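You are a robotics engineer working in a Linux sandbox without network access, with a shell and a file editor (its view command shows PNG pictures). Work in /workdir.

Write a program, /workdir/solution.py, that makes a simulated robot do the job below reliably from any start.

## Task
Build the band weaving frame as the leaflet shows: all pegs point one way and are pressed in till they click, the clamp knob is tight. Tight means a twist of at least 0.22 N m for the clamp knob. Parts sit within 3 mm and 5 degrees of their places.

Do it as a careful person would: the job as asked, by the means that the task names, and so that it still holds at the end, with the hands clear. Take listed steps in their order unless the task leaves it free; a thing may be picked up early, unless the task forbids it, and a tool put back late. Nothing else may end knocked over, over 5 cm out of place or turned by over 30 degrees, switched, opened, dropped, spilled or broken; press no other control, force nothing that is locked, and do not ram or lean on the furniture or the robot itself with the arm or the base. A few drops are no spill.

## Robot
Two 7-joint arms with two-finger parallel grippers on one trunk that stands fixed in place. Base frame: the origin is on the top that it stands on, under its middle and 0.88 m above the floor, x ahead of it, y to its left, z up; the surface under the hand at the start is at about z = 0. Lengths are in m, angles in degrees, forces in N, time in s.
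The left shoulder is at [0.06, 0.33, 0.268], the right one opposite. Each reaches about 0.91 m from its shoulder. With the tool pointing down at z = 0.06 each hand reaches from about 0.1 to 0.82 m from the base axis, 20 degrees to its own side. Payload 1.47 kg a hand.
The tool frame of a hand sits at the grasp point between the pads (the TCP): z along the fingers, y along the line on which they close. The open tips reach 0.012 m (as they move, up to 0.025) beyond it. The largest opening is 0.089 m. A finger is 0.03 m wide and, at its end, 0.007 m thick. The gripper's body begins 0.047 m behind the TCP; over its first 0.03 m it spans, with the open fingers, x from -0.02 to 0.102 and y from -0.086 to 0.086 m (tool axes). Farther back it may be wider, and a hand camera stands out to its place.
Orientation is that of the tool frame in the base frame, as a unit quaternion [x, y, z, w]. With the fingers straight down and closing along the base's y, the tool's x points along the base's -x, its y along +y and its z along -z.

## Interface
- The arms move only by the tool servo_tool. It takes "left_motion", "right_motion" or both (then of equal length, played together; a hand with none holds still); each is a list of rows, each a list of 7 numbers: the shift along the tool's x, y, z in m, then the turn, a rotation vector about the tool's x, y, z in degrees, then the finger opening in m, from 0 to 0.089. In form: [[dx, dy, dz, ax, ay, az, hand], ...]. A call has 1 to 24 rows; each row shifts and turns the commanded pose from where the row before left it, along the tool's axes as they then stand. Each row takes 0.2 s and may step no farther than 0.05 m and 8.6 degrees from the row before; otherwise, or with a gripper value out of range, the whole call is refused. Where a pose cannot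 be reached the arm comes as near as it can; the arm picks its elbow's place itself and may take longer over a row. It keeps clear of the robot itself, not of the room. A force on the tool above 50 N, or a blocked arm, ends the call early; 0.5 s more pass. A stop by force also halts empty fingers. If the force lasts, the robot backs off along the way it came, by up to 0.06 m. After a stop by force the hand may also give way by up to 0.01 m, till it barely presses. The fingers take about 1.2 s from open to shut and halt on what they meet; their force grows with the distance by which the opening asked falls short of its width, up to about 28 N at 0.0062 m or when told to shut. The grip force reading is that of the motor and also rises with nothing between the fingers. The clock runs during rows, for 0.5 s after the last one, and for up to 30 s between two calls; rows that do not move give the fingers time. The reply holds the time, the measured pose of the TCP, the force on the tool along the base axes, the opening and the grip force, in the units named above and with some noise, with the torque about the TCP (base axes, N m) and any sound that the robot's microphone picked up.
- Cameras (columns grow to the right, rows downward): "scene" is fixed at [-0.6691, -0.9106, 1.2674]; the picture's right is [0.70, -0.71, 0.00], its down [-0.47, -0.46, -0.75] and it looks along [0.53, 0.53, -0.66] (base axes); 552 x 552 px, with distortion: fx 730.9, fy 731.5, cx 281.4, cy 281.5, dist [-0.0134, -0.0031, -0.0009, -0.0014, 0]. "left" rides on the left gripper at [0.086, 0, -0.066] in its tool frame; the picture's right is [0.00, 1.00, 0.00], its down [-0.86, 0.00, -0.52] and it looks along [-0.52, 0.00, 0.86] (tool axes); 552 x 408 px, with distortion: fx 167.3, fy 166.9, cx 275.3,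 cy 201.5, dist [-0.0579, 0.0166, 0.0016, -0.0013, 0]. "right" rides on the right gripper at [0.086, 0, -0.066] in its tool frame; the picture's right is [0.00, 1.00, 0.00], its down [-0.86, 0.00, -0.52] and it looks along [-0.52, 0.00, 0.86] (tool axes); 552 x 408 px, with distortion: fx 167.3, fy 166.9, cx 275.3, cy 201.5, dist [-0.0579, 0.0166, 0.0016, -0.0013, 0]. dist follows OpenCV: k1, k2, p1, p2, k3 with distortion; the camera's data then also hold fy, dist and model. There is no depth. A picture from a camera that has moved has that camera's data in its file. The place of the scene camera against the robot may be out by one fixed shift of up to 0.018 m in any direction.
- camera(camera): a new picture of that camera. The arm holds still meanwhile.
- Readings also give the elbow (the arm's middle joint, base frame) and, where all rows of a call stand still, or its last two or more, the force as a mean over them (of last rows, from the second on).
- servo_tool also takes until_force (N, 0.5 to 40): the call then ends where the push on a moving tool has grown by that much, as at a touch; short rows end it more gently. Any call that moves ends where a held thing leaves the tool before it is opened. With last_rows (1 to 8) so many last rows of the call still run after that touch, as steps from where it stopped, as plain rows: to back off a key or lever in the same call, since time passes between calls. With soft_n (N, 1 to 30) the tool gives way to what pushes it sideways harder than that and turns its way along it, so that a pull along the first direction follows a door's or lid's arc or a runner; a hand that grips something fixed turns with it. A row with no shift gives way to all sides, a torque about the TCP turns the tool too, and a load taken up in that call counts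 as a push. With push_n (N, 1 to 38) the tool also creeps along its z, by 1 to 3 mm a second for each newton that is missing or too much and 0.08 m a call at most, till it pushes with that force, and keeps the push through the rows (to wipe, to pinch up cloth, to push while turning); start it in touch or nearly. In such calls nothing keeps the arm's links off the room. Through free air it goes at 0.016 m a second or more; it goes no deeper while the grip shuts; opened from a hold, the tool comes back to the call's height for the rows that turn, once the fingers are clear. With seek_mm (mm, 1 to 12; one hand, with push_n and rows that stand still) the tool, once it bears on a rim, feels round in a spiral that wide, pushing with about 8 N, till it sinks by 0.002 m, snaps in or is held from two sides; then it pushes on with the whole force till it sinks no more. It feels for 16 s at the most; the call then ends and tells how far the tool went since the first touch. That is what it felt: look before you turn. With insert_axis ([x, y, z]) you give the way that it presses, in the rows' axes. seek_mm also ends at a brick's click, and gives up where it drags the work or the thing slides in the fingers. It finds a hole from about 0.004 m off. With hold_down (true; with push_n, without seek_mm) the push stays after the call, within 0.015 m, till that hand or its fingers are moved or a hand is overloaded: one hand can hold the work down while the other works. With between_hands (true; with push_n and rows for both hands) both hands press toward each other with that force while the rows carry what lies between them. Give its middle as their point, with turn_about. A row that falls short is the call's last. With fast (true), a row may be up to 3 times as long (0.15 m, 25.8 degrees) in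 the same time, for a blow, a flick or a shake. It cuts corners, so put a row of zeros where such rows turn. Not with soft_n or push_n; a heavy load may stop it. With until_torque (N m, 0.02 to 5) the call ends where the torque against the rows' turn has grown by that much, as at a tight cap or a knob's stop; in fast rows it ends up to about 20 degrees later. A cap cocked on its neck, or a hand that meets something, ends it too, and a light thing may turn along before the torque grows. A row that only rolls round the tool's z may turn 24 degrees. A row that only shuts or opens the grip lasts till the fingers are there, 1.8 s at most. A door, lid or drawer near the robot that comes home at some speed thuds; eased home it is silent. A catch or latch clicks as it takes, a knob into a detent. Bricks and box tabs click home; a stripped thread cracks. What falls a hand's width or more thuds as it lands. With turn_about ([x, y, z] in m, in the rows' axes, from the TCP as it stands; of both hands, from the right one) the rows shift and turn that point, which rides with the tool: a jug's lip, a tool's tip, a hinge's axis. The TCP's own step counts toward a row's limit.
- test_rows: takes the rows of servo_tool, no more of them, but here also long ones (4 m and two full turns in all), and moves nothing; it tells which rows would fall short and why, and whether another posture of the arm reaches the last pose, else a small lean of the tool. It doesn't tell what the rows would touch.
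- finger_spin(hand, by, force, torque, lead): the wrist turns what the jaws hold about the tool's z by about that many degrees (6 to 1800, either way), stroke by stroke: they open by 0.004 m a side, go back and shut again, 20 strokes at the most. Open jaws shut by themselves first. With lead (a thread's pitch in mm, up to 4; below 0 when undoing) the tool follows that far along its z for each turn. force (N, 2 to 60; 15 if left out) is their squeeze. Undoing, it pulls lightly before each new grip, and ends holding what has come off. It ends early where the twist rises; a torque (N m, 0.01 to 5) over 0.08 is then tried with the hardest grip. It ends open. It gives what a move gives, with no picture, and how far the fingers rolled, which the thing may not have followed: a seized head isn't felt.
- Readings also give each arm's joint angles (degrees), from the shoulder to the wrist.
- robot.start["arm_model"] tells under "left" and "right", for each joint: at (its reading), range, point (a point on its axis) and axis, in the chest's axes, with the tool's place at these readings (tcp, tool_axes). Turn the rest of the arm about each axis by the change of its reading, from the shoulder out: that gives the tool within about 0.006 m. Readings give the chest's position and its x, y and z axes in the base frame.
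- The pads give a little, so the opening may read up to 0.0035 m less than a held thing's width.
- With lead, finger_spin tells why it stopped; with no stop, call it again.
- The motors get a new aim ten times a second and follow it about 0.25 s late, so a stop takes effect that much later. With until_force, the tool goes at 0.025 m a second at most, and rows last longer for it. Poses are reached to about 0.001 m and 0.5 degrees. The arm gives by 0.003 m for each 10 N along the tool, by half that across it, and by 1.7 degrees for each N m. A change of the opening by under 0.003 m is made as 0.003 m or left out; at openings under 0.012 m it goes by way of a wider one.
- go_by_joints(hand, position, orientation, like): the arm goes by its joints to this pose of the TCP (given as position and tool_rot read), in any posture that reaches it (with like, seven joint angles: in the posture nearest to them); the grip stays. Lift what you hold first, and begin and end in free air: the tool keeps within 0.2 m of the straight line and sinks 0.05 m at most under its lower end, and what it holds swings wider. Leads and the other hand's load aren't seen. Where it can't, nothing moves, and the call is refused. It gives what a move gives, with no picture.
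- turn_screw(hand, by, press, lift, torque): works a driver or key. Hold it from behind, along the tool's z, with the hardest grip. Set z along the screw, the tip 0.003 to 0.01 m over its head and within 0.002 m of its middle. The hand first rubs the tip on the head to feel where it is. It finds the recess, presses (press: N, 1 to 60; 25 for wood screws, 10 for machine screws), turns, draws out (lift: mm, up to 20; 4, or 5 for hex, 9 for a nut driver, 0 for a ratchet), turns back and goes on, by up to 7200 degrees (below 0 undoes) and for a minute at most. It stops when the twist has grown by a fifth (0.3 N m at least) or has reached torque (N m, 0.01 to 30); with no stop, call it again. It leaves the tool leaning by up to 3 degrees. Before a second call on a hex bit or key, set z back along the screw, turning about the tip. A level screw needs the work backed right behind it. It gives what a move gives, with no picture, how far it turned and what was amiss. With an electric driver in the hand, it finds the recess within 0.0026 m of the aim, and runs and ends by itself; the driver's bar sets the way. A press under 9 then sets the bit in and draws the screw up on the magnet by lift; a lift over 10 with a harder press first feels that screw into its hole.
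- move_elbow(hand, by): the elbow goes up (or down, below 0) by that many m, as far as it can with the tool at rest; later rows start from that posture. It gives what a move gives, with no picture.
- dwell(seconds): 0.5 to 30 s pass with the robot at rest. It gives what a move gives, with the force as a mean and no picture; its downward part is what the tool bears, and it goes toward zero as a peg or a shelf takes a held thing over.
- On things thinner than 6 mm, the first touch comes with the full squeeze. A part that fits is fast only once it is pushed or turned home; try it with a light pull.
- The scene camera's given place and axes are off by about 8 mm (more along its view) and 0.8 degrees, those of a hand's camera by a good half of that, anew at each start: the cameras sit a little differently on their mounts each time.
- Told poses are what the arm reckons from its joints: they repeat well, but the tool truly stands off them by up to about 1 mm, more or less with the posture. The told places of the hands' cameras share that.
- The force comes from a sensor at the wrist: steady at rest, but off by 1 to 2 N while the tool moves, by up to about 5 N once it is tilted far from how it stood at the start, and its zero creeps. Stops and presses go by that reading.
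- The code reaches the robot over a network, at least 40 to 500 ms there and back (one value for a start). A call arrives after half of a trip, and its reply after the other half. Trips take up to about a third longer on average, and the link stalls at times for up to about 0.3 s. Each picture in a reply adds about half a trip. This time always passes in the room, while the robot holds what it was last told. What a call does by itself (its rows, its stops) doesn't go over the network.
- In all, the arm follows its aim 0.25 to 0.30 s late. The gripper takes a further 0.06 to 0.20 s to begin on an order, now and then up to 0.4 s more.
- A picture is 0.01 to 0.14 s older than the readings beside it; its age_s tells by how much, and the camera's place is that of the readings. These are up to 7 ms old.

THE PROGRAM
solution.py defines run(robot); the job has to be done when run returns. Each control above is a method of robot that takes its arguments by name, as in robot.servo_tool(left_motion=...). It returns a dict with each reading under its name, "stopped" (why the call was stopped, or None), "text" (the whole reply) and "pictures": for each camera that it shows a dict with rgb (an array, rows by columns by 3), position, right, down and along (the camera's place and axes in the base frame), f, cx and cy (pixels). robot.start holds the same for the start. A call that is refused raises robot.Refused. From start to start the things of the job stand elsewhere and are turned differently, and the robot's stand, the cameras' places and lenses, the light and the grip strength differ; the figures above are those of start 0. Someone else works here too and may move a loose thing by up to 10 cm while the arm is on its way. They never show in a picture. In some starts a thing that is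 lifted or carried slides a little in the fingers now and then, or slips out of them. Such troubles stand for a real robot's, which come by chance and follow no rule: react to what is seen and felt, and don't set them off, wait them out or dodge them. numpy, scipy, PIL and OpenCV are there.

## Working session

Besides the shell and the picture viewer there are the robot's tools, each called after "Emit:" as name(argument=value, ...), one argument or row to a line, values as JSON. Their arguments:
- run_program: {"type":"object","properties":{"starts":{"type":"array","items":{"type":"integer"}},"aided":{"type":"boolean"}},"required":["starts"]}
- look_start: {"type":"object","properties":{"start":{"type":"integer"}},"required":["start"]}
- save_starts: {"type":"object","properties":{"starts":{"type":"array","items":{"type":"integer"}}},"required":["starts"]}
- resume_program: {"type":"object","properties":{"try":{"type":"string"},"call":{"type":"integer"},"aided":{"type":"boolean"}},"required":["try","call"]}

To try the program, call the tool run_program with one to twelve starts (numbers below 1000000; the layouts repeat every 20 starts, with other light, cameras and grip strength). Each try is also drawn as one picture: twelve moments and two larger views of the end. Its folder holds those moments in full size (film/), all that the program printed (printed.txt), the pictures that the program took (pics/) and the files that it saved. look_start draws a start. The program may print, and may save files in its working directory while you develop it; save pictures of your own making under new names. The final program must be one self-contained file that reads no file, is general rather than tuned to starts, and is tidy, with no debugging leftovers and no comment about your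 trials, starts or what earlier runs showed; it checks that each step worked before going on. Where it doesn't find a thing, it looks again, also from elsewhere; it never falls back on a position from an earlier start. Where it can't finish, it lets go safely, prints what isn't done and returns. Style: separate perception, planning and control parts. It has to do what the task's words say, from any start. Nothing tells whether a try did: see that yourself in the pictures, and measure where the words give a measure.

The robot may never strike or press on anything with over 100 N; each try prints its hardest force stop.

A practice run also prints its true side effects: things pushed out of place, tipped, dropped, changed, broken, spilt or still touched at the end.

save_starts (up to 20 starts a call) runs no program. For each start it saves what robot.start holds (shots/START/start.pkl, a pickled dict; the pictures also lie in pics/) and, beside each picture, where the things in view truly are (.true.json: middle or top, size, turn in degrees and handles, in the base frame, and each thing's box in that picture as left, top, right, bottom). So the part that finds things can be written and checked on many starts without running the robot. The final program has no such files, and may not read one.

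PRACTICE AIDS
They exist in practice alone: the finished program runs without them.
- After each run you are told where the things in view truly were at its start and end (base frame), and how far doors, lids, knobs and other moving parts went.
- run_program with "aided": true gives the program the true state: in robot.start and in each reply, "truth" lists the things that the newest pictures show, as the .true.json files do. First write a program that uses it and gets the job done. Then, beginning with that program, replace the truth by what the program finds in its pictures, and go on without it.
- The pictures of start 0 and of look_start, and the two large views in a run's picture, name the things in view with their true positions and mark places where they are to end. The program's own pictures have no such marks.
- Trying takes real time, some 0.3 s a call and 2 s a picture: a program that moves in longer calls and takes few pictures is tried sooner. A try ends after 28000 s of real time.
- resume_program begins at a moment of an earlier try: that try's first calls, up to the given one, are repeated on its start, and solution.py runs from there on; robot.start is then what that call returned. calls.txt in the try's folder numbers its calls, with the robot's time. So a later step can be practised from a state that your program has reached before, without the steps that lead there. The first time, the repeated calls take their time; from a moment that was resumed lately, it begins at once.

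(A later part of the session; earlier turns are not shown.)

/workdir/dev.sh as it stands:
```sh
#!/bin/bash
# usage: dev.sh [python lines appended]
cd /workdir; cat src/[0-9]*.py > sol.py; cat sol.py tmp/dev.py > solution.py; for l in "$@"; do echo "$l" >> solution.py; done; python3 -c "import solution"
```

```bash
cd /workdir && ./dev.sh && rm -rf tmp/src_035 && cp -r src tmp/src_035 && cat tmp/dev.py | head -150; df -h /workdir | tail -1; du -sh runs
```

```text
# ---------------- development wrapper ----------------
import pickle as _pk, time as _tm, traceback as _tb, os as _os
np.set_printoptions(precision=1, suppress=True, linewidth=200)
RESUME = None
_S = dict(n=0, t=0.0, truth=[], depth=0, pic=0)
_SH = {s.name: s for s in STOCK}
_NAMES = {'base': 'weaving frame base', 'short post': 'short frame post', 'tall post': 'tall frame post', 'warp peg': 'warp peg', 'dark peg': 'dark heddle peg',
          'tension block': 'tension block', 'washer': 'brass washer', 'clamp knob': 'clamp knob', 'tray': 'weaving frame board'}
def _log(*a):
    with open('log.txt', 'a') as f: print(f"{_S['n']:4d} {_S['t']:6.0f} " + '  ' * _S['depth'] + ' '.join(map(str, a)), file=f)
def _err(th):
    c = [t for t in _S['truth'] if t['name'] == _NAMES.get(th.shape.name) and 'centre' in t]
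    if not c: return f'{th.shape.name}@{(th.middle*1e3).round().astype(int)}'
    t = min(c, key=lambda t: np.linalg.norm(t['centre'] - th.middle))
    return f"{th.shape.name} err{(th.middle - t['centre']) * 1e3} yaw {yaw_of(th.pose):.1f}/{t.get('yaw')} tilt {t.get('tilt')}"
class _Rec:
    """Counts, logs and records every call."""
    def __init__(self, robot):
        self.robot, self.start, self.Refused = robot, robot.start, robot.Refused
        self.save('start', {}, robot.start)
    def save(self, name, kw, r):
        if not RECORD: return
        if isinstance(r, dict):
            r = dict(r); r['pictures'] = {k: dict(p, rgb=cv2.imencode('.png', np.ascontiguousarray(p['rgb']))[1]) for k, p in (r.get('pictures') or {}).items()}
        with open('rec.pkl', 'ab') as f: _pk.dump((_S['n'], name, kw, r), f)
    def __getattr__(self, n):
        def f(**kk):
            _S['n'] += 1
            try: r = getattr(self.robot, n)(**kk)
            except self.Refused as e: _log('REFUSED', n, str(e)[:260]); self.save(n, kk, str(e)); raise
            self.save(n, kk, r); _S['t'] = r.get('time_s', _S['t'])
            if r.get('truth'): _moved(r['truth']); _S['truth'] = r['truth']
            if r.get('stopped') and 'as much as was asked' not in r['stopped']: _log('STOP', n, r['stopped'][:150])
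            h = [l for l in r.get('text', '').split('\n') if l.startswith('heard')]
            if h: _log(h)
            return r
        return f
RECORD = True
def _moved(truth):
    job = _S.get('job'); known = _S.setdefault('known', {})
    held = [t for t in job.room.things if isinstance(t.carrier, Limb)] if job else []
    for name in {t['name'] for t in truth if 'centre' in t and 'yaw' in t}:
        now = [t for t in truth if t['name'] == name and 'yaw' in t]; old = known.setdefault(name, [])
        for t in now:
            c = np.array(t['centre'])
            if any(_NAMES.get(h.shape.name) == name and (name != 'warp peg' or np.linalg.norm(h.middle - c) < .03 or c[2] > .26) for h in held):
                old[:] = [o for o in old if np.linalg.norm(o[0] - c) > .025 and name == 'warp peg'] + [(c, t['yaw'], t.get('tilt'))]; continue
            k = min(range(len(old)), key=lambda k: np.linalg.norm(old[k][0] - c), default=None)
            if k is None or (name == 'warp peg' or name not in _NAMES.values()) and np.linalg.norm(old[k][0] - c) > .03: old.append((c, t['yaw'], t.get('tilt'))); continue
            if np.linalg.norm(old[k][0] - c) > .0021 or abs(wrap(old[k][1] - t['yaw'])) > 1.5 and name not in ('clamp knob', 'brass washer'):
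                _log('MOVED', name, ((c - old[k][0]) * 1e3).round(), 'to', (c * 1e3).round(), 'yaw', old[k][1], t['yaw'], 'tilt', t.get('tilt')); old[k] = (c, t['yaw'], t.get('tilt'))
def _wrap(cls, name, before=None, after=None):
    f = getattr(cls, name)
    def g(self, *a, **k):
        if before: _log(name, before(self, *a, **k))
        _S['depth'] += bool(before); t0 = _tm.process_time()
        try: r = f(self, *a, **k)
        finally: _S['depth'] -= bool(before)
        if after:
            try: _log(name, '->', after(self, r, *a, **k), f'[{_tm.process_time() - t0:.1f}s]')
            except Exception as e: _log('DEVERR', name, repr(e))
        return r
    setattr(cls, name, g)
def _d(c): return f'{c.limb.hand} c{c.cost:.2f} at{(c.poses[-1][:3,3]*1e3).round().astype(int)} z{c.poses[-1][:3,2].round(2).tolist()} q{c.joints[-1].round().astype(int)}'
def _gi(c): return GRIPS[c.thing.shape].index(c.grip) if c.grip in GRIPS[c.thing.shape] else -1
_look = Scout.look
def _l(self, arm):
    pic = self.control.picture(arm)
    v = View(pic, self.mounts[arm], arm, self.room.limbs); v.rgb = pic['rgb']; v.n = _S['n']; _S['view'] = v; _S['views'] = _S.get('views', [])[-3:] + [v]
    return v
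Scout.look = _l
def _draw(tag, room, v=None):
    v = v or _S['view']; things = room.things; sc = 1.5
    im = cv2.resize(v.rgb[:, :, ::-1].copy(), None, fx=sc, fy=sc, interpolation=cv2.INTER_CUBIC)
    for th in things:
        loc, px, n, ok = v.find_edges(th, things, 1.5); uv = v.project(apply(th.pose, loc))
        for u, o in zip(uv, ok): cv2.circle(im, tuple(np.round(((u + .5) * sc - .5) * 8).astype(int)), 8, (255, 0, 0) if o else (0, 0, 255), -1, cv2.LINE_AA, 3)
    cv2.imwrite(f'o{v.n:04d}_{tag}.jpg', im)
def _ev(th, room):
    e = evidence(th, [_S['view']], room.things); return f'ev{e.found}/{e.sought},{e.colour:.2f}'
_wrap(Scout, 'survey', lambda s: '', lambda s, r: '\n' + '\n'.join(' ' * 16 + _err(t) for t in s.room.things))
_wrap(Scout, 'take_stock', None, lambda s, r, *a, **k: f'missing {[x.name for x in r]} views {len(a[1])}')
def _sight(s, r, c, w):
    vs = _S['views'][-2 if w else -1:]
    for v in vs: _draw('sight', s.room, v)
    _log('   views', [(f'{e.found}/{e.sought}') for e in (evidence(c.thing, [v], s.room.things) for v in vs)], 'side mount', (inverse(s.mounts[w].offset) @ vs[-1].mount.offset)[:3, 3] * 1e3 if w else ''); d = c.thing.offset @ c.grip.pose
    return f'{_err(c.thing)} {_ev(c.thing, s.room)} slid{(c.thing.middle - apply(c.limb.pose @ inverse(c.grip.pose), c.thing.shape.middle)) * 1e3} {np.degrees(turn_between(np.eye(4), d))}' + (f' | {_err(c.seat.anchor)} {_ev(c.seat.anchor, s.room)}' if c.seat.anchor else '')
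_wrap(Scout, 'sight', None, _sight)
_rc = Scout.recheck
def _recheck(self, th, arm):
    try: _rc(self, th, arm)
    finally: _draw('pick', self.room); _log('recheck', _err(th), _ev(th, self.room))
Scout.recheck = _recheck
def _inp(s, r, th, arm=()): _draw('check', s.room); return f'{r} {_err(th)} {_ev(th, s.room)}'
_wrap(Scout, 'in_place', None, _inp)
_wrap(Planner, 'first_pick', None, lambda s, r, t, seat: f'g{_gi(r[0])} {_d(r[0])} ' + ('' if r[1] is seat else f'via {r[1].pose[:2,3]*1e3}'))
_wrap(Planner, 'side_views', None, lambda s, r, *a: f'{len(r)} {_d(r[0]) if r else None}')
_wrap(Planner, 'onward', None, lambda s, r, *a: _d(r))
_wrap(Planner, 'strokes', None, lambda s, r, *a: f'{r[1]} {_d(r[0])}')
_wrap(Fitter, 'set_against', lambda s, cs, **k: f'{len(cs)} {_d(cs[0]) if cs else None}')
_wrap(Fitter, 'start_peg', None, lambda s, r, c, cl: f'{r} {_err(c.thing)}')
_wrap(Fitter, 'slide_in', lambda s, c, *a: '', lambda s, r, c, *a: f'out {c.out*1e3:.1f} F{c.limb.force}')
_wrap(Control, 'creep', None, lambda s, r, arm, d: f'{r} {arm.pose[:3,3]*1e3} out {s.course.out*1e3:.1f} F{arm.force}')
_wrap(Control, 'feel', None, lambda s, r, arm, goal, *a: f'{arm.hand} left{(goal[:3,3]-arm.pose[:3,3])*1e3} F{arm.force}')
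_wrap(Clamp, 'close', None, lambda s, r, f, t: f'{f} {r} click {s.clicked} span {s.span*1e3:.1f} F{s.forces} astray{s.astray(s.presser)*1e3}')
_wrap(Clamp, 'step', None, lambda s, r, a: f'span {s.span*1e3:.1f} F{s.forces} astray{s.astray(s.presser)*1e3}{s.astray(s.holder)*1e3} tilt {angle_between(s.presser.pose, s.lines[s.presser]):.1f} lat{s.presser.force-s.free[s.presser]}')
_sv = Control.servo
def _servo(self, m, **o):
    r = _sv(self, m, **o)
    if 'until_torque' in o:
        a = next(iter(m)); _log('turn', r, f'{a.pose[:3,3]*1e3} F{a.force} M{a.torque.round(2).tolist()} q{a.joints.round().astype(int)}')
    return r
Control.servo = _servo
VERBOSE = False
def _dump(job):
    room = job.room; al = room.things + room.lost
    ref = lambda c: None if c is None else c.hand if isinstance(c, Limb) else al.index(c)
    _pk.dump(dict(n=_S['n'], start={k: v for k, v in job.start.items() if k in ('arm_model', 'chest axes', 'chest position')}, things=[(t.shape.name, t.offset, ref(t.carrier)) for t in al], nlost=len(room.lost),
                  mounts={a.hand: m.offset for a, m in job.scout.mounts.items()}, heights=room.clutter.heights, near=room.clutter.near, step=job.steps[0][0],
                  opening={h: a.opening for h, a in job.control.arms.items()}, surveyed=job.surveyed, calibrated=job.scout.calibrated), open(f"s{_S['n']:04d}.pkl", 'wb'))
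_att = Job.attempt
def _attempt(self, name, step):
    def st():
        _log('=== STEP', name); _dump(self)
        try: step()
        except Trouble as e: _log('TROUBLE', e); raise
    return _att(self, name, st)
Job.attempt = _attempt
def run(robot):
    t0 = _tm.time()
    if RESUME:
        d = _pk.load(open(RESUME, 'rb')); robot.start.update(d['start']); _S['n'] = d['n']
    job = Job(_Rec(robot)); job.start = robot.start; _S['job'] = job
    if RESUME:
        al = [Thing(_SH[n], o) for n, o, c in d['things']]
        for t, (n, o, c) in zip(al, d['things']): t.carrier = None if c is None else job.control.arms[c] if isinstance(c, str) else al[c]
        k = len(al) - d['nlost']; job.room.things, job.room.lost = al[:k], al[k:]
        for a, m in job.scout.mounts.items(): m.offset = d['mounts'][a.hand]; a.opening = d['opening'][a.hand]
        job.room.clutter.heights, job.room.clutter.near = d['heights'], d['near']
        job.steps = job.steps[[n for n, _ in job.steps].index(d['step']) if 'step' in d else 5 - d['steps']:]; job.surveyed = d['surveyed']; job.scout.calibrated = d['calibrated']
    if SKIP: job.steps = [s for s in job.steps if not any(k in s[0] for k in SKIP)]
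    if STOP_AFTER: job.steps = job.steps[:STOP_AFTER]
    try: job.run()
    except Exception: _log(_tb.format_exc()); print(_tb.format_exc()[-300:])
    print(f"calls {_S['n']} real {_tm.time() - t0:.0f}s cpu {_tm.process_time():.0f}s")
STOP_AFTER = 0
SKIP = ()
/dev/vda        252G  3.7G   78G   5% /
2.2G	runs
```

Emit:
run_program(
  starts=[40,41,49,51,53,54,55,57,58,59],
  aided=true,
)

```text
start 40: the program ran to its end; ended at 1903 s after 1055 calls; force stops 0; side effects: none; picture: runs/035_start40/film.png
truly, at the start (base frame, m): weaving frame base middle [0.266, -0.122, 0.053], turned 118.0 degrees; short frame post middle [0.244, -0.337, 0.01], turned -86.0 degrees; tall frame post middle [0.242, -0.415, 0.01], turned -99.0 degrees; tension block middle [0.319, 0.11, 0.027], turned -74.0 degrees; brass washer middle [0.21, 0.17, 0.019], turned -90.0 degrees; warp peg middle [0.221, 0.321, 0.024], turned -90.0 degrees; dark heddle peg middle [0.221, 0.275, 0.024], turned -90.0 degrees; warp peg middle [0.221, 0.229, 0.024], turned -90.0 degrees; warp peg middle [0.341, 0.321, 0.024], turned -90.0 degrees; warp peg middle [0.341, 0.275, 0.024], turned -90.0 degrees; warp peg middle [0.341, 0.229, 0.024], turned -90.0 degrees; warp peg middle [0.341, 0.183, 0.024], turned -90.0 degrees; clamp knob middle [0.21, 0.1, 0.018], turned -90.0 degrees; weaving frame leaflet middle [0.53, -0.055, 0.133], turned -90.0 degrees; stapler arm middle [0.223, 0.399, 0.041], turned to -0.0 degrees (shut 0.0, open 9.0); paste pot middle [0.51, 0.2, 0.015], turned -90.0 degrees
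truly, at the end (base frame, m): weaving frame base middle [0.302, -0.12, 0.053], turned 94.0 degrees; short frame post middle [0.263, -0.143, 0.119], turned 94.0 degrees; tall frame post middle [0.253, -0.008, 0.137], turned 94.0 degrees; tension block middle [0.3, -0.245, 0.066], turned 94.0 degrees; brass washer middle [0.269, -0.248, 0.086], turned -76.0 degrees; warp peg middle [0.298, -0.005, 0.221], turned 94.0 degrees; dark heddle peg middle [0.306, -0.14, 0.136], turned 94.0 degrees; warp peg middle [0.297, -0.005, 0.175], turned 94.0 degrees; warp peg middle [0.296, -0.005, 0.129], turned 94.0 degrees; warp peg middle [0.305, -0.14, 0.086], turned 94.0 degrees; warp peg middle [0.307, -0.14, 0.186], turned 94.0 degrees; warp peg middle [0.295, -0.005, 0.083], turned 94.0 degrees; clamp knob middle [0.269, -0.248, 0.098], turned 23.0 degrees; gummed tape dispenser lever middle [0.155, 0.672, 0.186], turned to -0.0 degrees (shut 0.0, open 65.0); gummed tape roll middle [0.25, 0.75, 0.109], turned -90.0 degrees; kitchen scale tare button middle [0.214, -0.625, 0.019], slid to -0.0 (shut 0.0, open 0.002)
truly, parts that move: stapler arm turns from 0 (shut) to 9 (open) degrees: -0 at the start, -0 to -0 on the way, -0 at the end; gummed tape dispenser lever turns from 0 (shut) to 65 (open) degrees: -0 at the start, -0 to -0 on the way, -0 at the end; mailing carton left flap turns from 0 (shut) to 170 (open) degrees: 110 at the start, 110 to 110 on the way, 110 at the end; kitchen scale tare button slides from 0 (shut) to 2 (open) mm: -0 at the start, -0 to -0 on the way, -0 at the end
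peg 2 of the short post: the hand meets something on its way to the dark peg
the washer: the clamp knob is not where it was
The frame is built.
calls 1055 real 2411s cpu 241s

start 41: the program ran to its end; ended at 1643 s after 866 calls; force stops 0; side effects: none; picture: runs/035_start41/film.png
truly, at the start (base frame, m): weaving frame base middle [0.28, -0.025, 0.053], turned 82.0 degrees; short frame post middle [0.208, -0.236, 0.01], turned -83.0 degrees; tall frame post middle [0.275, -0.324, 0.01], turned -81.0 degrees; tension block middle [0.314, 0.215, 0.031], turned -89.0 degrees; brass washer middle [0.2, 0.274, 0.019], turned -89.0 degrees; warp peg middle [0.209, 0.425, 0.024], turned -89.0 degrees; dark heddle peg middle [0.209, 0.379, 0.024], turned -89.0 degrees; warp peg middle [0.21, 0.333, 0.024], turned -89.0 degrees; warp peg middle [0.329, 0.426, 0.024], turned -89.0 degrees; warp peg middle [0.329, 0.38, 0.024], turned -89.0 degrees; warp peg middle [0.33, 0.334, 0.024], turned -89.0 degrees; warp peg middle [0.331, 0.288, 0.024], turned -89.0 degrees; clamp knob middle [0.201, 0.204, 0.018], turned -89.0 degrees; weaving frame leaflet middle [0.53, 0.045, 0.133], turned -90.0 degrees; stapler arm middle [0.252, 0.497, 0.041], turned to -0.0 degrees (shut 0.0, open 9.0); stapler middle [0.251, 0.497, 0.016], turned -8.0 degrees
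truly, at the end (base frame, m): weaving frame base middle [0.312, -0.019, 0.053], turned 100.0 degrees; short frame post middle [0.275, -0.046, 0.119], turned 100.0 degrees; tall frame post middle [0.252, 0.087, 0.137], turned 100.0 degrees; tension block middle [0.323, -0.145, 0.066], turned 101.0 degrees; warp peg middle [0.296, 0.095, 0.175], turned 100.0 degrees; dark heddle peg middle [0.318, -0.039, 0.136], turned 100.0 degrees; warp peg middle [0.296, 0.095, 0.221], turned 100.0 degrees; warp peg middle [0.294, 0.094, 0.129], turned 100.0 degrees; warp peg middle [0.319, -0.038, 0.186], turned 100.0 degrees; warp peg middle [0.317, -0.039, 0.086], turned 100.0 degrees; clamp knob middle [0.292, -0.15, 0.098], turned -153.0 degrees; bag sealer plug middle [0.393, -0.67, 0.085], turned -90.0 degrees; stapler arm middle [0.252, 0.497, 0.041], turned to -0.0 degrees (shut 0.0, open 9.0); gummed tape roll middle [0.25, 0.85, 0.109], turned -90.0 degrees; rubber stamp middle [0.12, 0.61, 0.039], turned -90.0 degrees; kitchen scale tare button middle [0.214, -0.525, 0.019], slid to -0.0 (shut 0.0, open 0.002)
truly, parts that move: stapler arm turns from 0 (shut) to 9 (open) degrees: -0 at the start, -0 to -0 on the way, -0 at the end; mailing carton front flap turns from 0 (shut) to 170 (open) degrees: 100 at the start, 100 to 100 on the way, 100 at the end; kitchen scale tare button slides from 0 (shut) to 2 (open) mm: -0 at the start, -0 to -0 on the way, -0 at the end; gummed tape dispenser lever turns from 0 (shut) to 65 (open) degrees: -0 at the start, -0 to -0 on the way, -0 at the end; bag sealer arm turns from 20 (shut) to 0 (open) degrees: 20 at the start, 20 to 20 on the way, 20 at the end; card embosser crank turns from 0 (shut) to 360 (open) degrees: 0 at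 the start, 0 to 0 on the way, 0 at the end
The frame is built.
calls 866 real 2085s cpu 175s

start 49: the program ran to its end; ended at 1808 s after 1078 calls; force stops 0; side effects: none; picture: runs/035_start49/film.png
truly, at the start (base frame, m): weaving frame base middle [0.263, -0.127, 0.053], turned -103.0 degrees; short frame post middle [0.254, -0.342, 0.01], turned -88.0 degrees; tall frame post middle [0.255, -0.426, 0.01], turned -80.0 degrees; tension block middle [0.323, 0.11, 0.031], turned -90.0 degrees; brass washer middle [0.21, 0.17, 0.019], turned -90.0 degrees; warp peg middle [0.221, 0.321, 0.024], turned -90.0 degrees; dark heddle peg middle [0.221, 0.275, 0.024], turned -90.0 degrees; warp peg middle [0.221, 0.229, 0.024], turned -90.0 degrees; warp peg middle [0.341, 0.321, 0.024], turned -90.0 degrees; warp peg middle [0.341, 0.275, 0.024], turned -90.0 degrees; warp peg middle [0.341, 0.229, 0.024], turned -90.0 degrees; warp peg middle [0.341, 0.183, 0.024], turned -90.0 degrees; clamp knob middle [0.21, 0.1, 0.018], turned -90.0 degrees; weaving frame leaflet middle [0.53, -0.055, 0.133], turned -90.0 degrees; repair ticket middle [0.43, 0.51, 0.001], turned -90.0 degrees; mount board card middle [0.45, 0.32, 0.002], turned -90.0 degrees
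truly, at the end (base frame, m): weaving frame base middle [0.321, -0.12, 0.053], turned 89.0 degrees; short frame post middle [0.281, -0.14, 0.119], turned 89.0 degrees; tall frame post middle [0.283, -0.005, 0.137], turned 89.0 degrees; tension block middle [0.311, -0.245, 0.066], turned 89.0 degrees; brass washer middle [0.279, -0.244, 0.086], turned -80.0 degrees; warp peg middle [0.327, -0.005, 0.221], turned 89.0 degrees; dark heddle peg middle [0.324, -0.14, 0.136], turned 89.0 degrees; warp peg middle [0.327, -0.005, 0.175], turned 89.0 degrees; warp peg middle [0.325, -0.005, 0.129], turned 89.0 degrees; warp peg middle [0.323, -0.14, 0.086], turned 89.0 degrees; warp peg middle [0.325, -0.005, 0.083], turned 89.0 degrees; warp peg middle [0.325, -0.14, 0.186], turned 89.0 degrees; clamp knob middle [0.278, -0.244, 0.098], turned -131.0 degrees; gummed tape dispenser lever middle [0.155, 0.672, 0.186], turned to -0.0 degrees (shut 0.0, open 65.0); gummed tape roll middle [0.25, 0.75, 0.109], turned -90.0 degrees; kitchen scale tare button middle [0.214, -0.625, 0.019], slid to -0.0 (shut 0.0, open 0.002)
truly, parts that move: stapler arm turns from 0 (shut) to 9 (open) degrees: -0 at the start, -0 to -0 on the way, -0 at the end; gummed tape dispenser lever turns from 0 (shut) to 65 (open) degrees: -0 at the start, -0 to -0 on the way, -0 at the end; kitchen scale tare button slides from 0 (shut) to 2 (open) mm: -0 at the start, -0 to -0 on the way, -0 at the end; card embosser crank turns from 0 (shut) to 360 (open) degrees: 0 at the start, 0 to 0 on the way, 0 at the end
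setting the base before the robot: the leaflet is not where it was
The frame is built.
calls 1078 real 2400s cpu 233s

start 51: the program ran to its end; ended at 1944 s after 1093 calls; force stops 0; side effects: none; picture: runs/035_start51/film.png
truly, at the start (base frame, m): weaving frame base middle [0.304, -0.131, 0.053], turned -74.0 degrees; short frame post middle [0.246, -0.363, 0.01], turned -90.0 degrees; tall frame post middle [0.273, -0.425, 0.01], turned -91.0 degrees; tension block middle [0.32, 0.104, 0.031], turned -89.0 degrees; brass washer middle [0.206, 0.162, 0.019], turned -89.0 degrees; warp peg middle [0.214, 0.313, 0.024], turned -89.0 degrees; dark heddle peg middle [0.215, 0.267, 0.024], turned -89.0 degrees; warp peg middle [0.216, 0.221, 0.024], turned -89.0 degrees; warp peg middle [0.334, 0.315, 0.024], turned -89.0 degrees; warp peg middle [0.335, 0.269, 0.024], turned -89.0 degrees; warp peg middle [0.336, 0.223, 0.024], turned -89.0 degrees; warp peg middle [0.336, 0.177, 0.024], turned -89.0 degrees; clamp knob middle [0.207, 0.092, 0.018], turned -89.0 degrees; weaving frame leaflet middle [0.53, -0.055, 0.133], turned -90.0 degrees; stapler arm middle [0.311, 0.414, 0.041], turned to -0.0 degrees (shut 0.0, open 9.0); stapler middle [0.309, 0.414, 0.016], turned 0.0 degrees
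truly, at the end (base frame, m): weaving frame base middle [0.311, -0.138, 0.053], turned 100.0 degrees; short frame post middle [0.274, -0.165, 0.119], turned 100.0 degrees; tall frame post middle [0.252, -0.032, 0.137], turned 100.0 degrees; tension block middle [0.322, -0.264, 0.066], turned 100.0 degrees; brass washer middle [0.29, -0.268, 0.086], turned -109.0 degrees; warp peg middle [0.297, -0.024, 0.221], turned 153.0 degrees; dark heddle peg middle [0.317, -0.158, 0.136], turned 99.0 degrees; warp peg middle [0.295, -0.025, 0.175], turned 99.0 degrees; warp peg middle [0.295, -0.025, 0.129], turned 99.0 degrees; warp peg middle [0.294, -0.025, 0.083], turned 99.0 degrees; warp peg middle [0.316, -0.158, 0.086], turned 100.0 degrees; warp peg middle [0.318, -0.158, 0.186], turned 99.0 degrees; clamp knob middle [0.291, -0.269, 0.098], turned -32.0 degrees; gummed tape dispenser lever middle [0.155, 0.672, 0.186], turned to -0.0 degrees (shut 0.0, open 65.0); gummed tape roll middle [0.25, 0.75, 0.109], turned -90.0 degrees; kitchen scale tare button middle [0.214, -0.625, 0.019], slid to -0.0 (shut 0.0, open 0.002)
truly, parts that move: stapler arm turns from 0 (shut) to 9 (open) degrees: -0 at the start, -0 to -0 on the way, -0 at the end; gummed tape dispenser lever turns from 0 (shut) to 65 (open) degrees: -0 at the start, -0 to -0 on the way, -0 at the end; kitchen scale tare button slides from 0 (shut) to 2 (open) mm: -0 at the start, -0 to -0 on the way, -0 at the end; mailing carton front flap turns from 0 (shut) to 170 (open) degrees: 100 at the start, 100 to 100 on the way, 100 at the end
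setting the base before the robot: the pictures of the base do not agree
the short post: the short post slipped out of the right hand
peg 4 of the tall post: the warp peg slipped out of the left hand
The frame is built.
calls 1093 real 2359s cpu 241s

start 53: the program ran to its end; ended at 1991 s after 1112 calls; force stops 0; side effects: none; picture: runs/035_start53/film.png
truly, at the start (base frame, m): weaving frame base middle [0.257, 0.058, 0.053], turned 94.0 degrees; short frame post middle [0.179, -0.146, 0.01], turned -94.0 degrees; tall frame post middle [0.275, -0.245, 0.01], turned -92.0 degrees; tension block middle [0.309, 0.319, 0.031], turned -94.0 degrees; brass washer middle [0.199, 0.386, 0.019], turned -94.0 degrees; warp peg middle [0.22, 0.535, 0.024], turned -94.0 degrees; dark heddle peg middle [0.217, 0.489, 0.024], turned -94.0 degrees; warp peg middle [0.214, 0.444, 0.024], turned -94.0 degrees; warp peg middle [0.339, 0.528, 0.024], turned -94.0 degrees; warp peg middle [0.337, 0.482, 0.024], turned -94.0 degrees; warp peg middle [0.334, 0.436, 0.024], turned -94.0 degrees; warp peg middle [0.331, 0.39, 0.024], turned -94.0 degrees; clamp knob middle [0.195, 0.316, 0.018], turned -94.0 degrees; gummed tape dispenser lever middle [0.155, 0.872, 0.186], turned to -0.0 degrees (shut 0.0, open 65.0); rubber stamp middle [0.12, 0.71, 0.039], turned -90.0 degrees; weaving frame leaflet middle [0.53, 0.145, 0.133], turned -90.0 degrees
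truly, at the end (base frame, m): weaving frame base middle [0.31, 0.08, 0.053], turned 99.0 degrees; short frame post middle [0.273, 0.054, 0.119], turned 99.0 degrees; tall frame post middle [0.253, 0.188, 0.137], turned 99.0 degrees; tension block middle [0.32, -0.045, 0.066], turned 99.0 degrees; brass washer middle [0.289, -0.05, 0.086], turned -162.0 degrees; warp peg middle [0.294, 0.194, 0.083], turned 99.0 degrees; dark heddle peg middle [0.317, 0.061, 0.136], turned 99.0 degrees; warp peg middle [0.297, 0.195, 0.221], turned 99.0 degrees; warp peg middle [0.317, 0.061, 0.186], turned 99.0 degrees; warp peg middle [0.315, 0.061, 0.086], turned 99.0 degrees; warp peg middle [0.295, 0.194, 0.129], turned 99.0 degrees; warp peg middle [0.296, 0.195, 0.175], turned 99.0 degrees; clamp knob middle [0.289, -0.05, 0.098], turned -155.0 degrees; bag sealer arm middle [0.11, -0.784, 0.141], turned to 20.0 degrees (shut 20.0, open 0.0); gummed tape dispenser lever middle [0.155, 0.872, 0.186], turned to -0.0 degrees (shut 0.0, open 65.0); stapler arm middle [0.258, 0.613, 0.041], turned to -0.0 degrees (shut 0.0, open 9.0)
truly, parts that move: gummed tape dispenser lever turns from 0 (shut) to 65 (open) degrees: -0 at the start, -0 to -0 on the way, -0 at the end; stapler arm turns from 0 (shut) to 9 (open) degrees: -0 at the start, -0 to -0 on the way, -0 at the end; kitchen scale tare button slides from 0 (shut) to 2 (open) mm: -0 at the start, -0 to -0 on the way, -0 at the end; bag sealer arm turns from 20 (shut) to 0 (open) degrees: 20 at the start, 20 to 20 on the way, 20 at the end; packing table top center drawer slides from 0 (shut) to 288 (open) mm: 0 at the start, 0 to 0 on the way, 0 at the end; mailing carton front flap turns from 0 (shut) to 170 (open) degrees: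 100 at the start, 100 to 100 on the way, 100 at the end
the short post: the base is not where it was
The frame is built.
calls 1112 real 2459s cpu 169s

start 54: the program ran to its end; ended at 1725 s after 1001 calls; force stops 0; side effects: none; picture: runs/035_start54/film.png
truly, at the start (base frame, m): weaving frame base middle [0.284, 0.063, 0.053], turned -85.0 degrees; short frame post middle [0.242, -0.145, 0.01], turned -85.0 degrees; tall frame post middle [0.213, -0.235, 0.01], turned -97.0 degrees; tension block middle [0.329, 0.317, 0.027], turned 90.0 degrees; brass washer middle [0.194, 0.364, 0.019], turned -87.0 degrees; warp peg middle [0.198, 0.515, 0.024], turned -87.0 degrees; dark heddle peg middle [0.2, 0.469, 0.024], turned -87.0 degrees; warp peg middle [0.202, 0.423, 0.024], turned -87.0 degrees; warp peg middle [0.318, 0.521, 0.024], turned -87.0 degrees; warp peg middle [0.32, 0.475, 0.024], turned -87.0 degrees; warp peg middle [0.322, 0.429, 0.024], turned -87.0 degrees; warp peg middle [0.324, 0.383, 0.024], turned -87.0 degrees; clamp knob middle [0.197, 0.294, 0.018], turned -87.0 degrees; gummed tape dispenser lever middle [0.155, 0.872, 0.186], turned to -0.0 degrees (shut 0.0, open 65.0); weaving frame leaflet middle [0.53, 0.145, 0.133], turned -90.0 degrees; rubber stamp middle [0.12, 0.71, 0.039], turned -90.0 degrees
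truly, at the end (base frame, m): weaving frame base middle [0.301, 0.082, 0.053], turned 89.0 degrees; short frame post middle [0.26, 0.062, 0.119], turned 89.0 degrees; tall frame post middle [0.262, 0.197, 0.137], turned 89.0 degrees; tension block middle [0.289, -0.044, 0.066], turned 89.0 degrees; brass washer middle [0.257, -0.043, 0.086], turned -151.0 degrees; warp peg middle [0.305, 0.196, 0.083], turned 89.0 degrees; dark heddle peg middle [0.304, 0.062, 0.136], turned 89.0 degrees; warp peg middle [0.307, 0.196, 0.221], turned 89.0 degrees; warp peg middle [0.303, 0.062, 0.086], turned 89.0 degrees; warp peg middle [0.305, 0.061, 0.186], turned 89.0 degrees; warp peg middle [0.305, 0.196, 0.129], turned 89.0 degrees; warp peg middle [0.306, 0.196, 0.175], turned 89.0 degrees; clamp knob middle [0.257, -0.043, 0.098], turned -157.0 degrees; bag sealer arm middle [0.11, -0.784, 0.141], turned to 20.0 degrees (shut 20.0, open 0.0); gummed tape dispenser lever middle [0.155, 0.872, 0.186], turned to -0.0 degrees (shut 0.0, open 65.0); bag sealer plug middle [0.393, -0.57, 0.085], turned -90.0 degrees
truly, parts that move: gummed tape dispenser lever turns from 0 (shut) to 65 (open) degrees: -0 at the start, -0 to -0 on the way, -0 at the end; mailing carton front flap turns from 0 (shut) to 170 (open) degrees: 100 at the start, 100 to 100 on the way, 100 at the end; stapler arm turns from 0 (shut) to 9 (open) degrees: -0 at the start, -0 to -0 on the way, -0 at the end; kitchen scale tare button slides from 0 (shut) to 2 (open) mm: -0 at the start, -0 to -0 on the way, -0 at the end; bag sealer arm turns from 20 (shut) to 0 (open) degrees: 20 at the start, 20 to 20 on the way, 20 at the end
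setting the base before the robot: the pictures of the base do not agree
peg 2 of the tall post: the warp peg is not where it was
The frame is built.
calls 1001 real 2206s cpu 227s

start 55: the program ran to its end; ended at 1674 s after 1035 calls; force stops 0; side effects: none; picture: runs/035_start55/film.png
truly, at the start (base frame, m): weaving frame base middle [0.238, 0.064, 0.053], turned -119.0 degrees; short frame post middle [0.23, -0.155, 0.01], turned -89.0 degrees; tall frame post middle [0.22, -0.227, 0.01], turned -93.0 degrees; tension block middle [0.323, 0.31, 0.031], turned -90.0 degrees; brass washer middle [0.21, 0.37, 0.019], turned -90.0 degrees; warp peg middle [0.221, 0.521, 0.024], turned -90.0 degrees; dark heddle peg middle [0.221, 0.475, 0.024], turned -90.0 degrees; warp peg middle [0.221, 0.429, 0.024], turned -90.0 degrees; warp peg middle [0.341, 0.521, 0.024], turned -90.0 degrees; warp peg middle [0.341, 0.475, 0.024], turned -90.0 degrees; warp peg middle [0.341, 0.429, 0.024], turned -90.0 degrees; warp peg middle [0.341, 0.383, 0.024], turned -90.0 degrees; clamp knob middle [0.21, 0.3, 0.018], turned -90.0 degrees; weaving frame leaflet middle [0.53, 0.145, 0.133], turned -90.0 degrees; gummed tape dispenser lever middle [0.155, 0.872, 0.186], turned to -0.0 degrees (shut 0.0, open 65.0); rubber stamp middle [0.12, 0.71, 0.039], turned -90.0 degrees
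truly, at the end (base frame, m): weaving frame base middle [0.315, 0.08, 0.053], turned 94.0 degrees; short frame post middle [0.276, 0.057, 0.119], turned 94.0 degrees; tall frame post middle [0.267, 0.192, 0.137], turned 94.0 degrees; tension block middle [0.313, -0.045, 0.066], turned 94.0 degrees; warp peg middle [0.309, 0.195, 0.083], turned 94.0 degrees; dark heddle peg middle [0.319, 0.06, 0.136], turned 94.0 degrees; warp peg middle [0.311, 0.195, 0.221], turned 94.0 degrees; warp peg middle [0.318, 0.06, 0.086], turned 93.0 degrees; warp peg middle [0.32, 0.06, 0.186], turned 94.0 degrees; warp peg middle [0.31, 0.195, 0.129], turned 94.0 degrees; warp peg middle [0.311, 0.195, 0.175], turned 94.0 degrees; clamp knob middle [0.281, -0.048, 0.098], turned -174.0 degrees; bag sealer arm middle [0.11, -0.784, 0.141], turned to 20.0 degrees (shut 20.0, open 0.0); bag sealer plug middle [0.393, -0.57, 0.085], turned -90.0 degrees; bag sealer cord middle [0.257, -0.704, 0.007]; ink pad middle [0.299, 0.71, 0.008], turned -90.0 degrees
truly, parts that move: gummed tape dispenser lever turns from 0 (shut) to 65 (open) degrees: -0 at the start, -0 to -0 on the way, -0 at the end; mailing carton front flap turns from 0 (shut) to 170 (open) degrees: 100 at the start, 100 to 100 on the way, 100 at the end; stapler arm turns from 0 (shut) to 9 (open) degrees: -0 at the start, -0 to -0 on the way, -0 at the end; kitchen scale tare button slides from 0 (shut) to 2 (open) mm: -0 at the start, -0 to -0 on the way, -0 at the end; bag sealer arm turns from 20 (shut) to 0 (open) degrees: 20 at the start, 20 to 20 on the way, 20 at the end
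The frame is built.
calls 1035 real 2219s cpu 174s

start 57: the program ran to its end; ended at 1908 s after 982 calls; force stops 0; side effects: none; picture: runs/035_start57/film.png
truly, at the start (base frame, m): weaving frame base middle [0.244, -0.068, 0.053], turned 0.0 degrees; short frame post middle [0.187, -0.215, 0.01], turned -82.0 degrees; tall frame post middle [0.27, -0.325, 0.01], turned -82.0 degrees; tension block middle [0.316, 0.124, 0.018], turned 38.0 degrees; brass washer middle [0.21, 0.27, 0.019], turned -90.0 degrees; warp peg middle [0.221, 0.421, 0.024], turned -90.0 degrees; dark heddle peg middle [0.221, 0.375, 0.024], turned -90.0 degrees; warp peg middle [0.221, 0.329, 0.024], turned -90.0 degrees; warp peg middle [0.341, 0.421, 0.024], turned -90.0 degrees; warp peg middle [0.341, 0.375, 0.024], turned -90.0 degrees; warp peg middle [0.341, 0.329, 0.024], turned -90.0 degrees; warp peg middle [0.341, 0.283, 0.024], turned -90.0 degrees; clamp knob middle [0.21, 0.2, 0.018], turned -90.0 degrees; weaving frame leaflet middle [0.53, 0.045, 0.133], turned -90.0 degrees; mailing carton left flap middle [0.762, -0.112, 0.132], turned to 110.0 degrees (shut 0.0, open 170.0); stapler arm middle [0.23, 0.49, 0.041], turned to -0.0 degrees (shut 0.0, open 9.0)
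truly, at the end (base frame, m): weaving frame base middle [0.312, -0.068, 0.053], turned 114.0 degrees; short frame post middle [0.283, -0.103, 0.119], turned 114.0 degrees; tall frame post middle [0.228, 0.02, 0.137], turned 114.0 degrees; tension block middle [0.354, -0.187, 0.066], turned 114.0 degrees; warp peg middle [0.268, 0.038, 0.175], turned 115.0 degrees; dark heddle peg middle [0.323, -0.086, 0.136], turned 114.0 degrees; warp peg middle [0.269, 0.039, 0.221], turned 114.0 degrees; warp peg middle [0.324, -0.085, 0.186], turned 114.0 degrees; warp peg middle [0.267, 0.038, 0.129], turned 114.0 degrees; warp peg middle [0.266, 0.037, 0.083], turned 114.0 degrees; warp peg middle [0.322, -0.086, 0.086], turned 114.0 degrees; clamp knob middle [0.325, -0.2, 0.098], turned -142.0 degrees; gummed tape dispenser lever middle [0.155, 0.772, 0.186], turned to -0.0 degrees (shut 0.0, open 65.0); bag sealer plug middle [0.393, -0.67, 0.085], turned -90.0 degrees; stapler arm middle [0.23, 0.49, 0.041], turned to -0.0 degrees (shut 0.0, open 9.0); rubber stamp middle [0.12, 0.61, 0.039], turned -90.0 degrees
truly, parts that move: mailing carton left flap turns from 0 (shut) to 170 (open) degrees: 110 at the start, 110 to 110 on the way, 110 at the end; stapler arm turns from 0 (shut) to 9 (open) degrees: -0 at the start, -0 to -0 on the way, -0 at the end; gummed tape dispenser lever turns from 0 (shut) to 65 (open) degrees: -0 at the start, -0 to -0 on the way, -0 at the end; mailing carton front flap turns from 0 (shut) to 170 (open) degrees: 100 at the start, 100 to 100 on the way, 100 at the end; kitchen scale tare button slides from 0 (shut) to 2 (open) mm: -0 at the start, -0 to -0 on the way, -0 at the end; bag sealer arm turns from 20 (shut) to 0 (open) degrees: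 20 at the start, 20 to 20 on the way, 20 at the end; card embosser crank turns from 0 (shut) to 360 (open) degrees: 0 at the start, 0 to 0 on the way, 0 at the end
peg 1 of the tall post: the tension block is not where it was
The frame is built.
calls 982 real 2401s cpu 237s

start 58: the program ran to its end; ended at 1841 s after 883 calls; force stops 0; side effects: none; picture: runs/035_start58/film.png
truly, at the start (base frame, m): weaving frame base middle [0.248, 0.1, 0.053], turned 5.0 degrees; short frame post middle [0.208, -0.114, 0.01], turned 93.0 degrees; tall frame post middle [0.215, -0.201, 0.01], turned -77.0 degrees; tension block middle [0.326, 0.284, 0.027], turned 81.0 degrees; brass washer middle [0.21, 0.37, 0.019], turned -90.0 degrees; warp peg middle [0.221, 0.521, 0.024], turned -90.0 degrees; dark heddle peg middle [0.221, 0.475, 0.024], turned -90.0 degrees; warp peg middle [0.221, 0.429, 0.024], turned -90.0 degrees; warp peg middle [0.341, 0.521, 0.024], turned -90.0 degrees; warp peg middle [0.341, 0.475, 0.024], turned -90.0 degrees; warp peg middle [0.341, 0.429, 0.024], turned -90.0 degrees; warp peg middle [0.341, 0.383, 0.024], turned -90.0 degrees; clamp knob middle [0.21, 0.3, 0.018], turned -90.0 degrees; gummed tape dispenser lever middle [0.155, 0.872, 0.186], turned to -0.0 degrees (shut 0.0, open 65.0); weaving frame leaflet middle [0.53, 0.145, 0.133], turned -90.0 degrees; rubber stamp middle [0.12, 0.71, 0.039], turned -90.0 degrees
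truly, at the end (base frame, m): weaving frame base middle [0.313, 0.091, 0.053], turned 89.0 degrees; tall frame post middle [0.274, 0.206, 0.137], turned 89.0 degrees; tension block middle [0.326, 0.284, 0.027], turned 81.0 degrees; brass washer middle [0.21, 0.37, 0.019], turned -90.0 degrees; warp peg middle [0.319, 0.206, 0.222], turned 89.0 degrees; warp peg middle [0.317, 0.071, 0.186], turned 89.0 degrees; warp peg middle [0.316, 0.206, 0.083], turned 89.0 degrees; warp peg middle [0.317, 0.206, 0.129], turned 90.0 degrees; warp peg middle [0.318, 0.206, 0.175], turned 89.0 degrees; clamp knob middle [0.21, 0.3, 0.018], turned -90.0 degrees; bag sealer arm middle [0.11, -0.784, 0.141], turned to 20.0 degrees (shut 20.0, open 0.0); gummed tape dispenser lever middle [0.155, 0.872, 0.186], turned to -0.0 degrees (shut 0.0, open 65.0); stapler arm middle [0.257, 0.589, 0.041], turned to -0.0 degrees (shut 0.0, open 9.0); bag sealer plug middle [0.393, -0.57, 0.085], turned -90.0 degrees; stapler middle [0.256, 0.589, 0.016], turned 3.0 degrees; rubber stamp middle [0.12, 0.71, 0.039], turned -90.0 degrees
truly, parts that move: gummed tape dispenser lever turns from 0 (shut) to 65 (open) degrees: -0 at the start, -0 to -0 on the way, -0 at the end; stapler arm turns from 0 (shut) to 9 (open) degrees: -0 at the start, -0 to -0 on the way, -0 at the end; kitchen scale tare button slides from 0 (shut) to 2 (open) mm: -0 at the start, -0 to -0 on the way, -0 at the end; bag sealer arm turns from 20 (shut) to 0 (open) degrees: 20 at the start, 20 to 20 on the way, 20 at the end; packing table top center drawer slides from 0 (shut) to 288 (open) mm: 0 at the start, 0 to 0 on the way, 0 at the end; mailing carton front flap turns from 0 (shut) to 170 (open) degrees: 100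 at the start, 100 to 100 on the way, 100 at the end
the tension block: no hand can bring the tension block to its place
the tension block: no hand can bring the tension block to its place
the tension block: no hand can bring the tension block to its place
the tension block: no hand can bring the tension block to its place
the tension block: no hand can bring the tension block to its place
the tension block: no hand can bring the tension block to its place
Not done: the tension block, the washer, the clamp knob, tightening the knob.
calls 883 real 3094s cpu 1115s

start 59: the program ran to its end; ended at 2416 s after 1278 calls; force stops 0; side effects: none; picture: runs/035_start59/film.png
truly, at the start (base frame, m): weaving frame base middle [0.276, -0.029, 0.053], turned -102.0 degrees; short frame post middle [0.223, -0.27, 0.01], turned -90.0 degrees; tall frame post middle [0.322, -0.341, 0.01], turned -85.0 degrees; tension block middle [0.314, 0.219, 0.031], turned -89.0 degrees; brass washer middle [0.2, 0.278, 0.019], turned -89.0 degrees; warp peg middle [0.21, 0.429, 0.024], turned -89.0 degrees; dark heddle peg middle [0.21, 0.383, 0.024], turned -89.0 degrees; warp peg middle [0.211, 0.337, 0.024], turned -89.0 degrees; warp peg middle [0.33, 0.43, 0.024], turned -89.0 degrees; warp peg middle [0.33, 0.384, 0.024], turned -89.0 degrees; warp peg middle [0.331, 0.338, 0.024], turned -89.0 degrees; warp peg middle [0.331, 0.292, 0.024], turned -89.0 degrees; clamp knob middle [0.201, 0.208, 0.018], turned -89.0 degrees; weaving frame leaflet middle [0.53, 0.045, 0.133], turned -90.0 degrees; stapler arm middle [0.256, 0.507, 0.041], turned to -0.0 degrees (shut 0.0, open 9.0); mount board card middle [0.45, 0.42, 0.002], turned -90.0 degrees
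truly, at the end (base frame, m): weaving frame base middle [0.312, -0.02, 0.053], turned 100.0 degrees; short frame post middle [0.275, -0.046, 0.119], turned 100.0 degrees; tall frame post middle [0.253, 0.087, 0.137], turned 100.0 degrees; tension block middle [0.322, -0.145, 0.066], turned 100.0 degrees; brass washer middle [0.291, -0.15, 0.086], turned -117.0 degrees; warp peg middle [0.296, 0.094, 0.129], turned 99.0 degrees; dark heddle peg middle [0.318, -0.039, 0.136], turned 100.0 degrees; warp peg middle [0.297, 0.095, 0.221], turned 100.0 degrees; warp peg middle [0.297, 0.095, 0.175], turned 99.0 degrees; warp peg middle [0.317, -0.039, 0.086], turned 100.0 degrees; warp peg middle [0.295, 0.094, 0.083], turned 99.0 degrees; warp peg middle [0.319, -0.039, 0.186], turned 99.0 degrees; clamp knob middle [0.291, -0.15, 0.098], turned -154.0 degrees; gummed tape dispenser lever middle [0.155, 0.772, 0.186], turned to -0.0 degrees (shut 0.0, open 65.0); bag sealer plug middle [0.393, -0.67, 0.085], turned -90.0 degrees; stapler arm middle [0.256, 0.507, 0.041], turned to -0.0 degrees (shut 0.0, open 9.0)
truly, parts that move: stapler arm turns from 0 (shut) to 9 (open) degrees: -0 at the start, -0 to -0 on the way, -0 at the end; gummed tape dispenser lever turns from 0 (shut) to 65 (open) degrees: -0 at the start, -0 to -0 on the way, -0 at the end; mailing carton front flap turns from 0 (shut) to 170 (open) degrees: 100 at the start, 100 to 100 on the way, 100 at the end; kitchen scale tare button slides from 0 (shut) to 2 (open) mm: -0 at the start, -0 to -0 on the way, -0 at the end; bag sealer arm turns from 20 (shut) to 0 (open) degrees: 20 at the start, 20 to 20 on the way, 20 at the end; card embosser crank turns from 0 (shut) to 360 (open) degrees: 0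 at the start, 0 to 0 on the way, 0 at the end
setting the base before the robot: the leaflet is not where it was
the tall post: no hand can bring the tall post to its place
the tall post: no hand can bring the tall post to its place
the tall post: no hand can bring the tall post to its place
the tall post: no hand can bring the tall post to its place
peg 1 of the short post: the dark peg is not where it was
peg 3 of the short post: the tray is not where it was
The frame is built.
calls 1278 real 3263s cpu 632s
```

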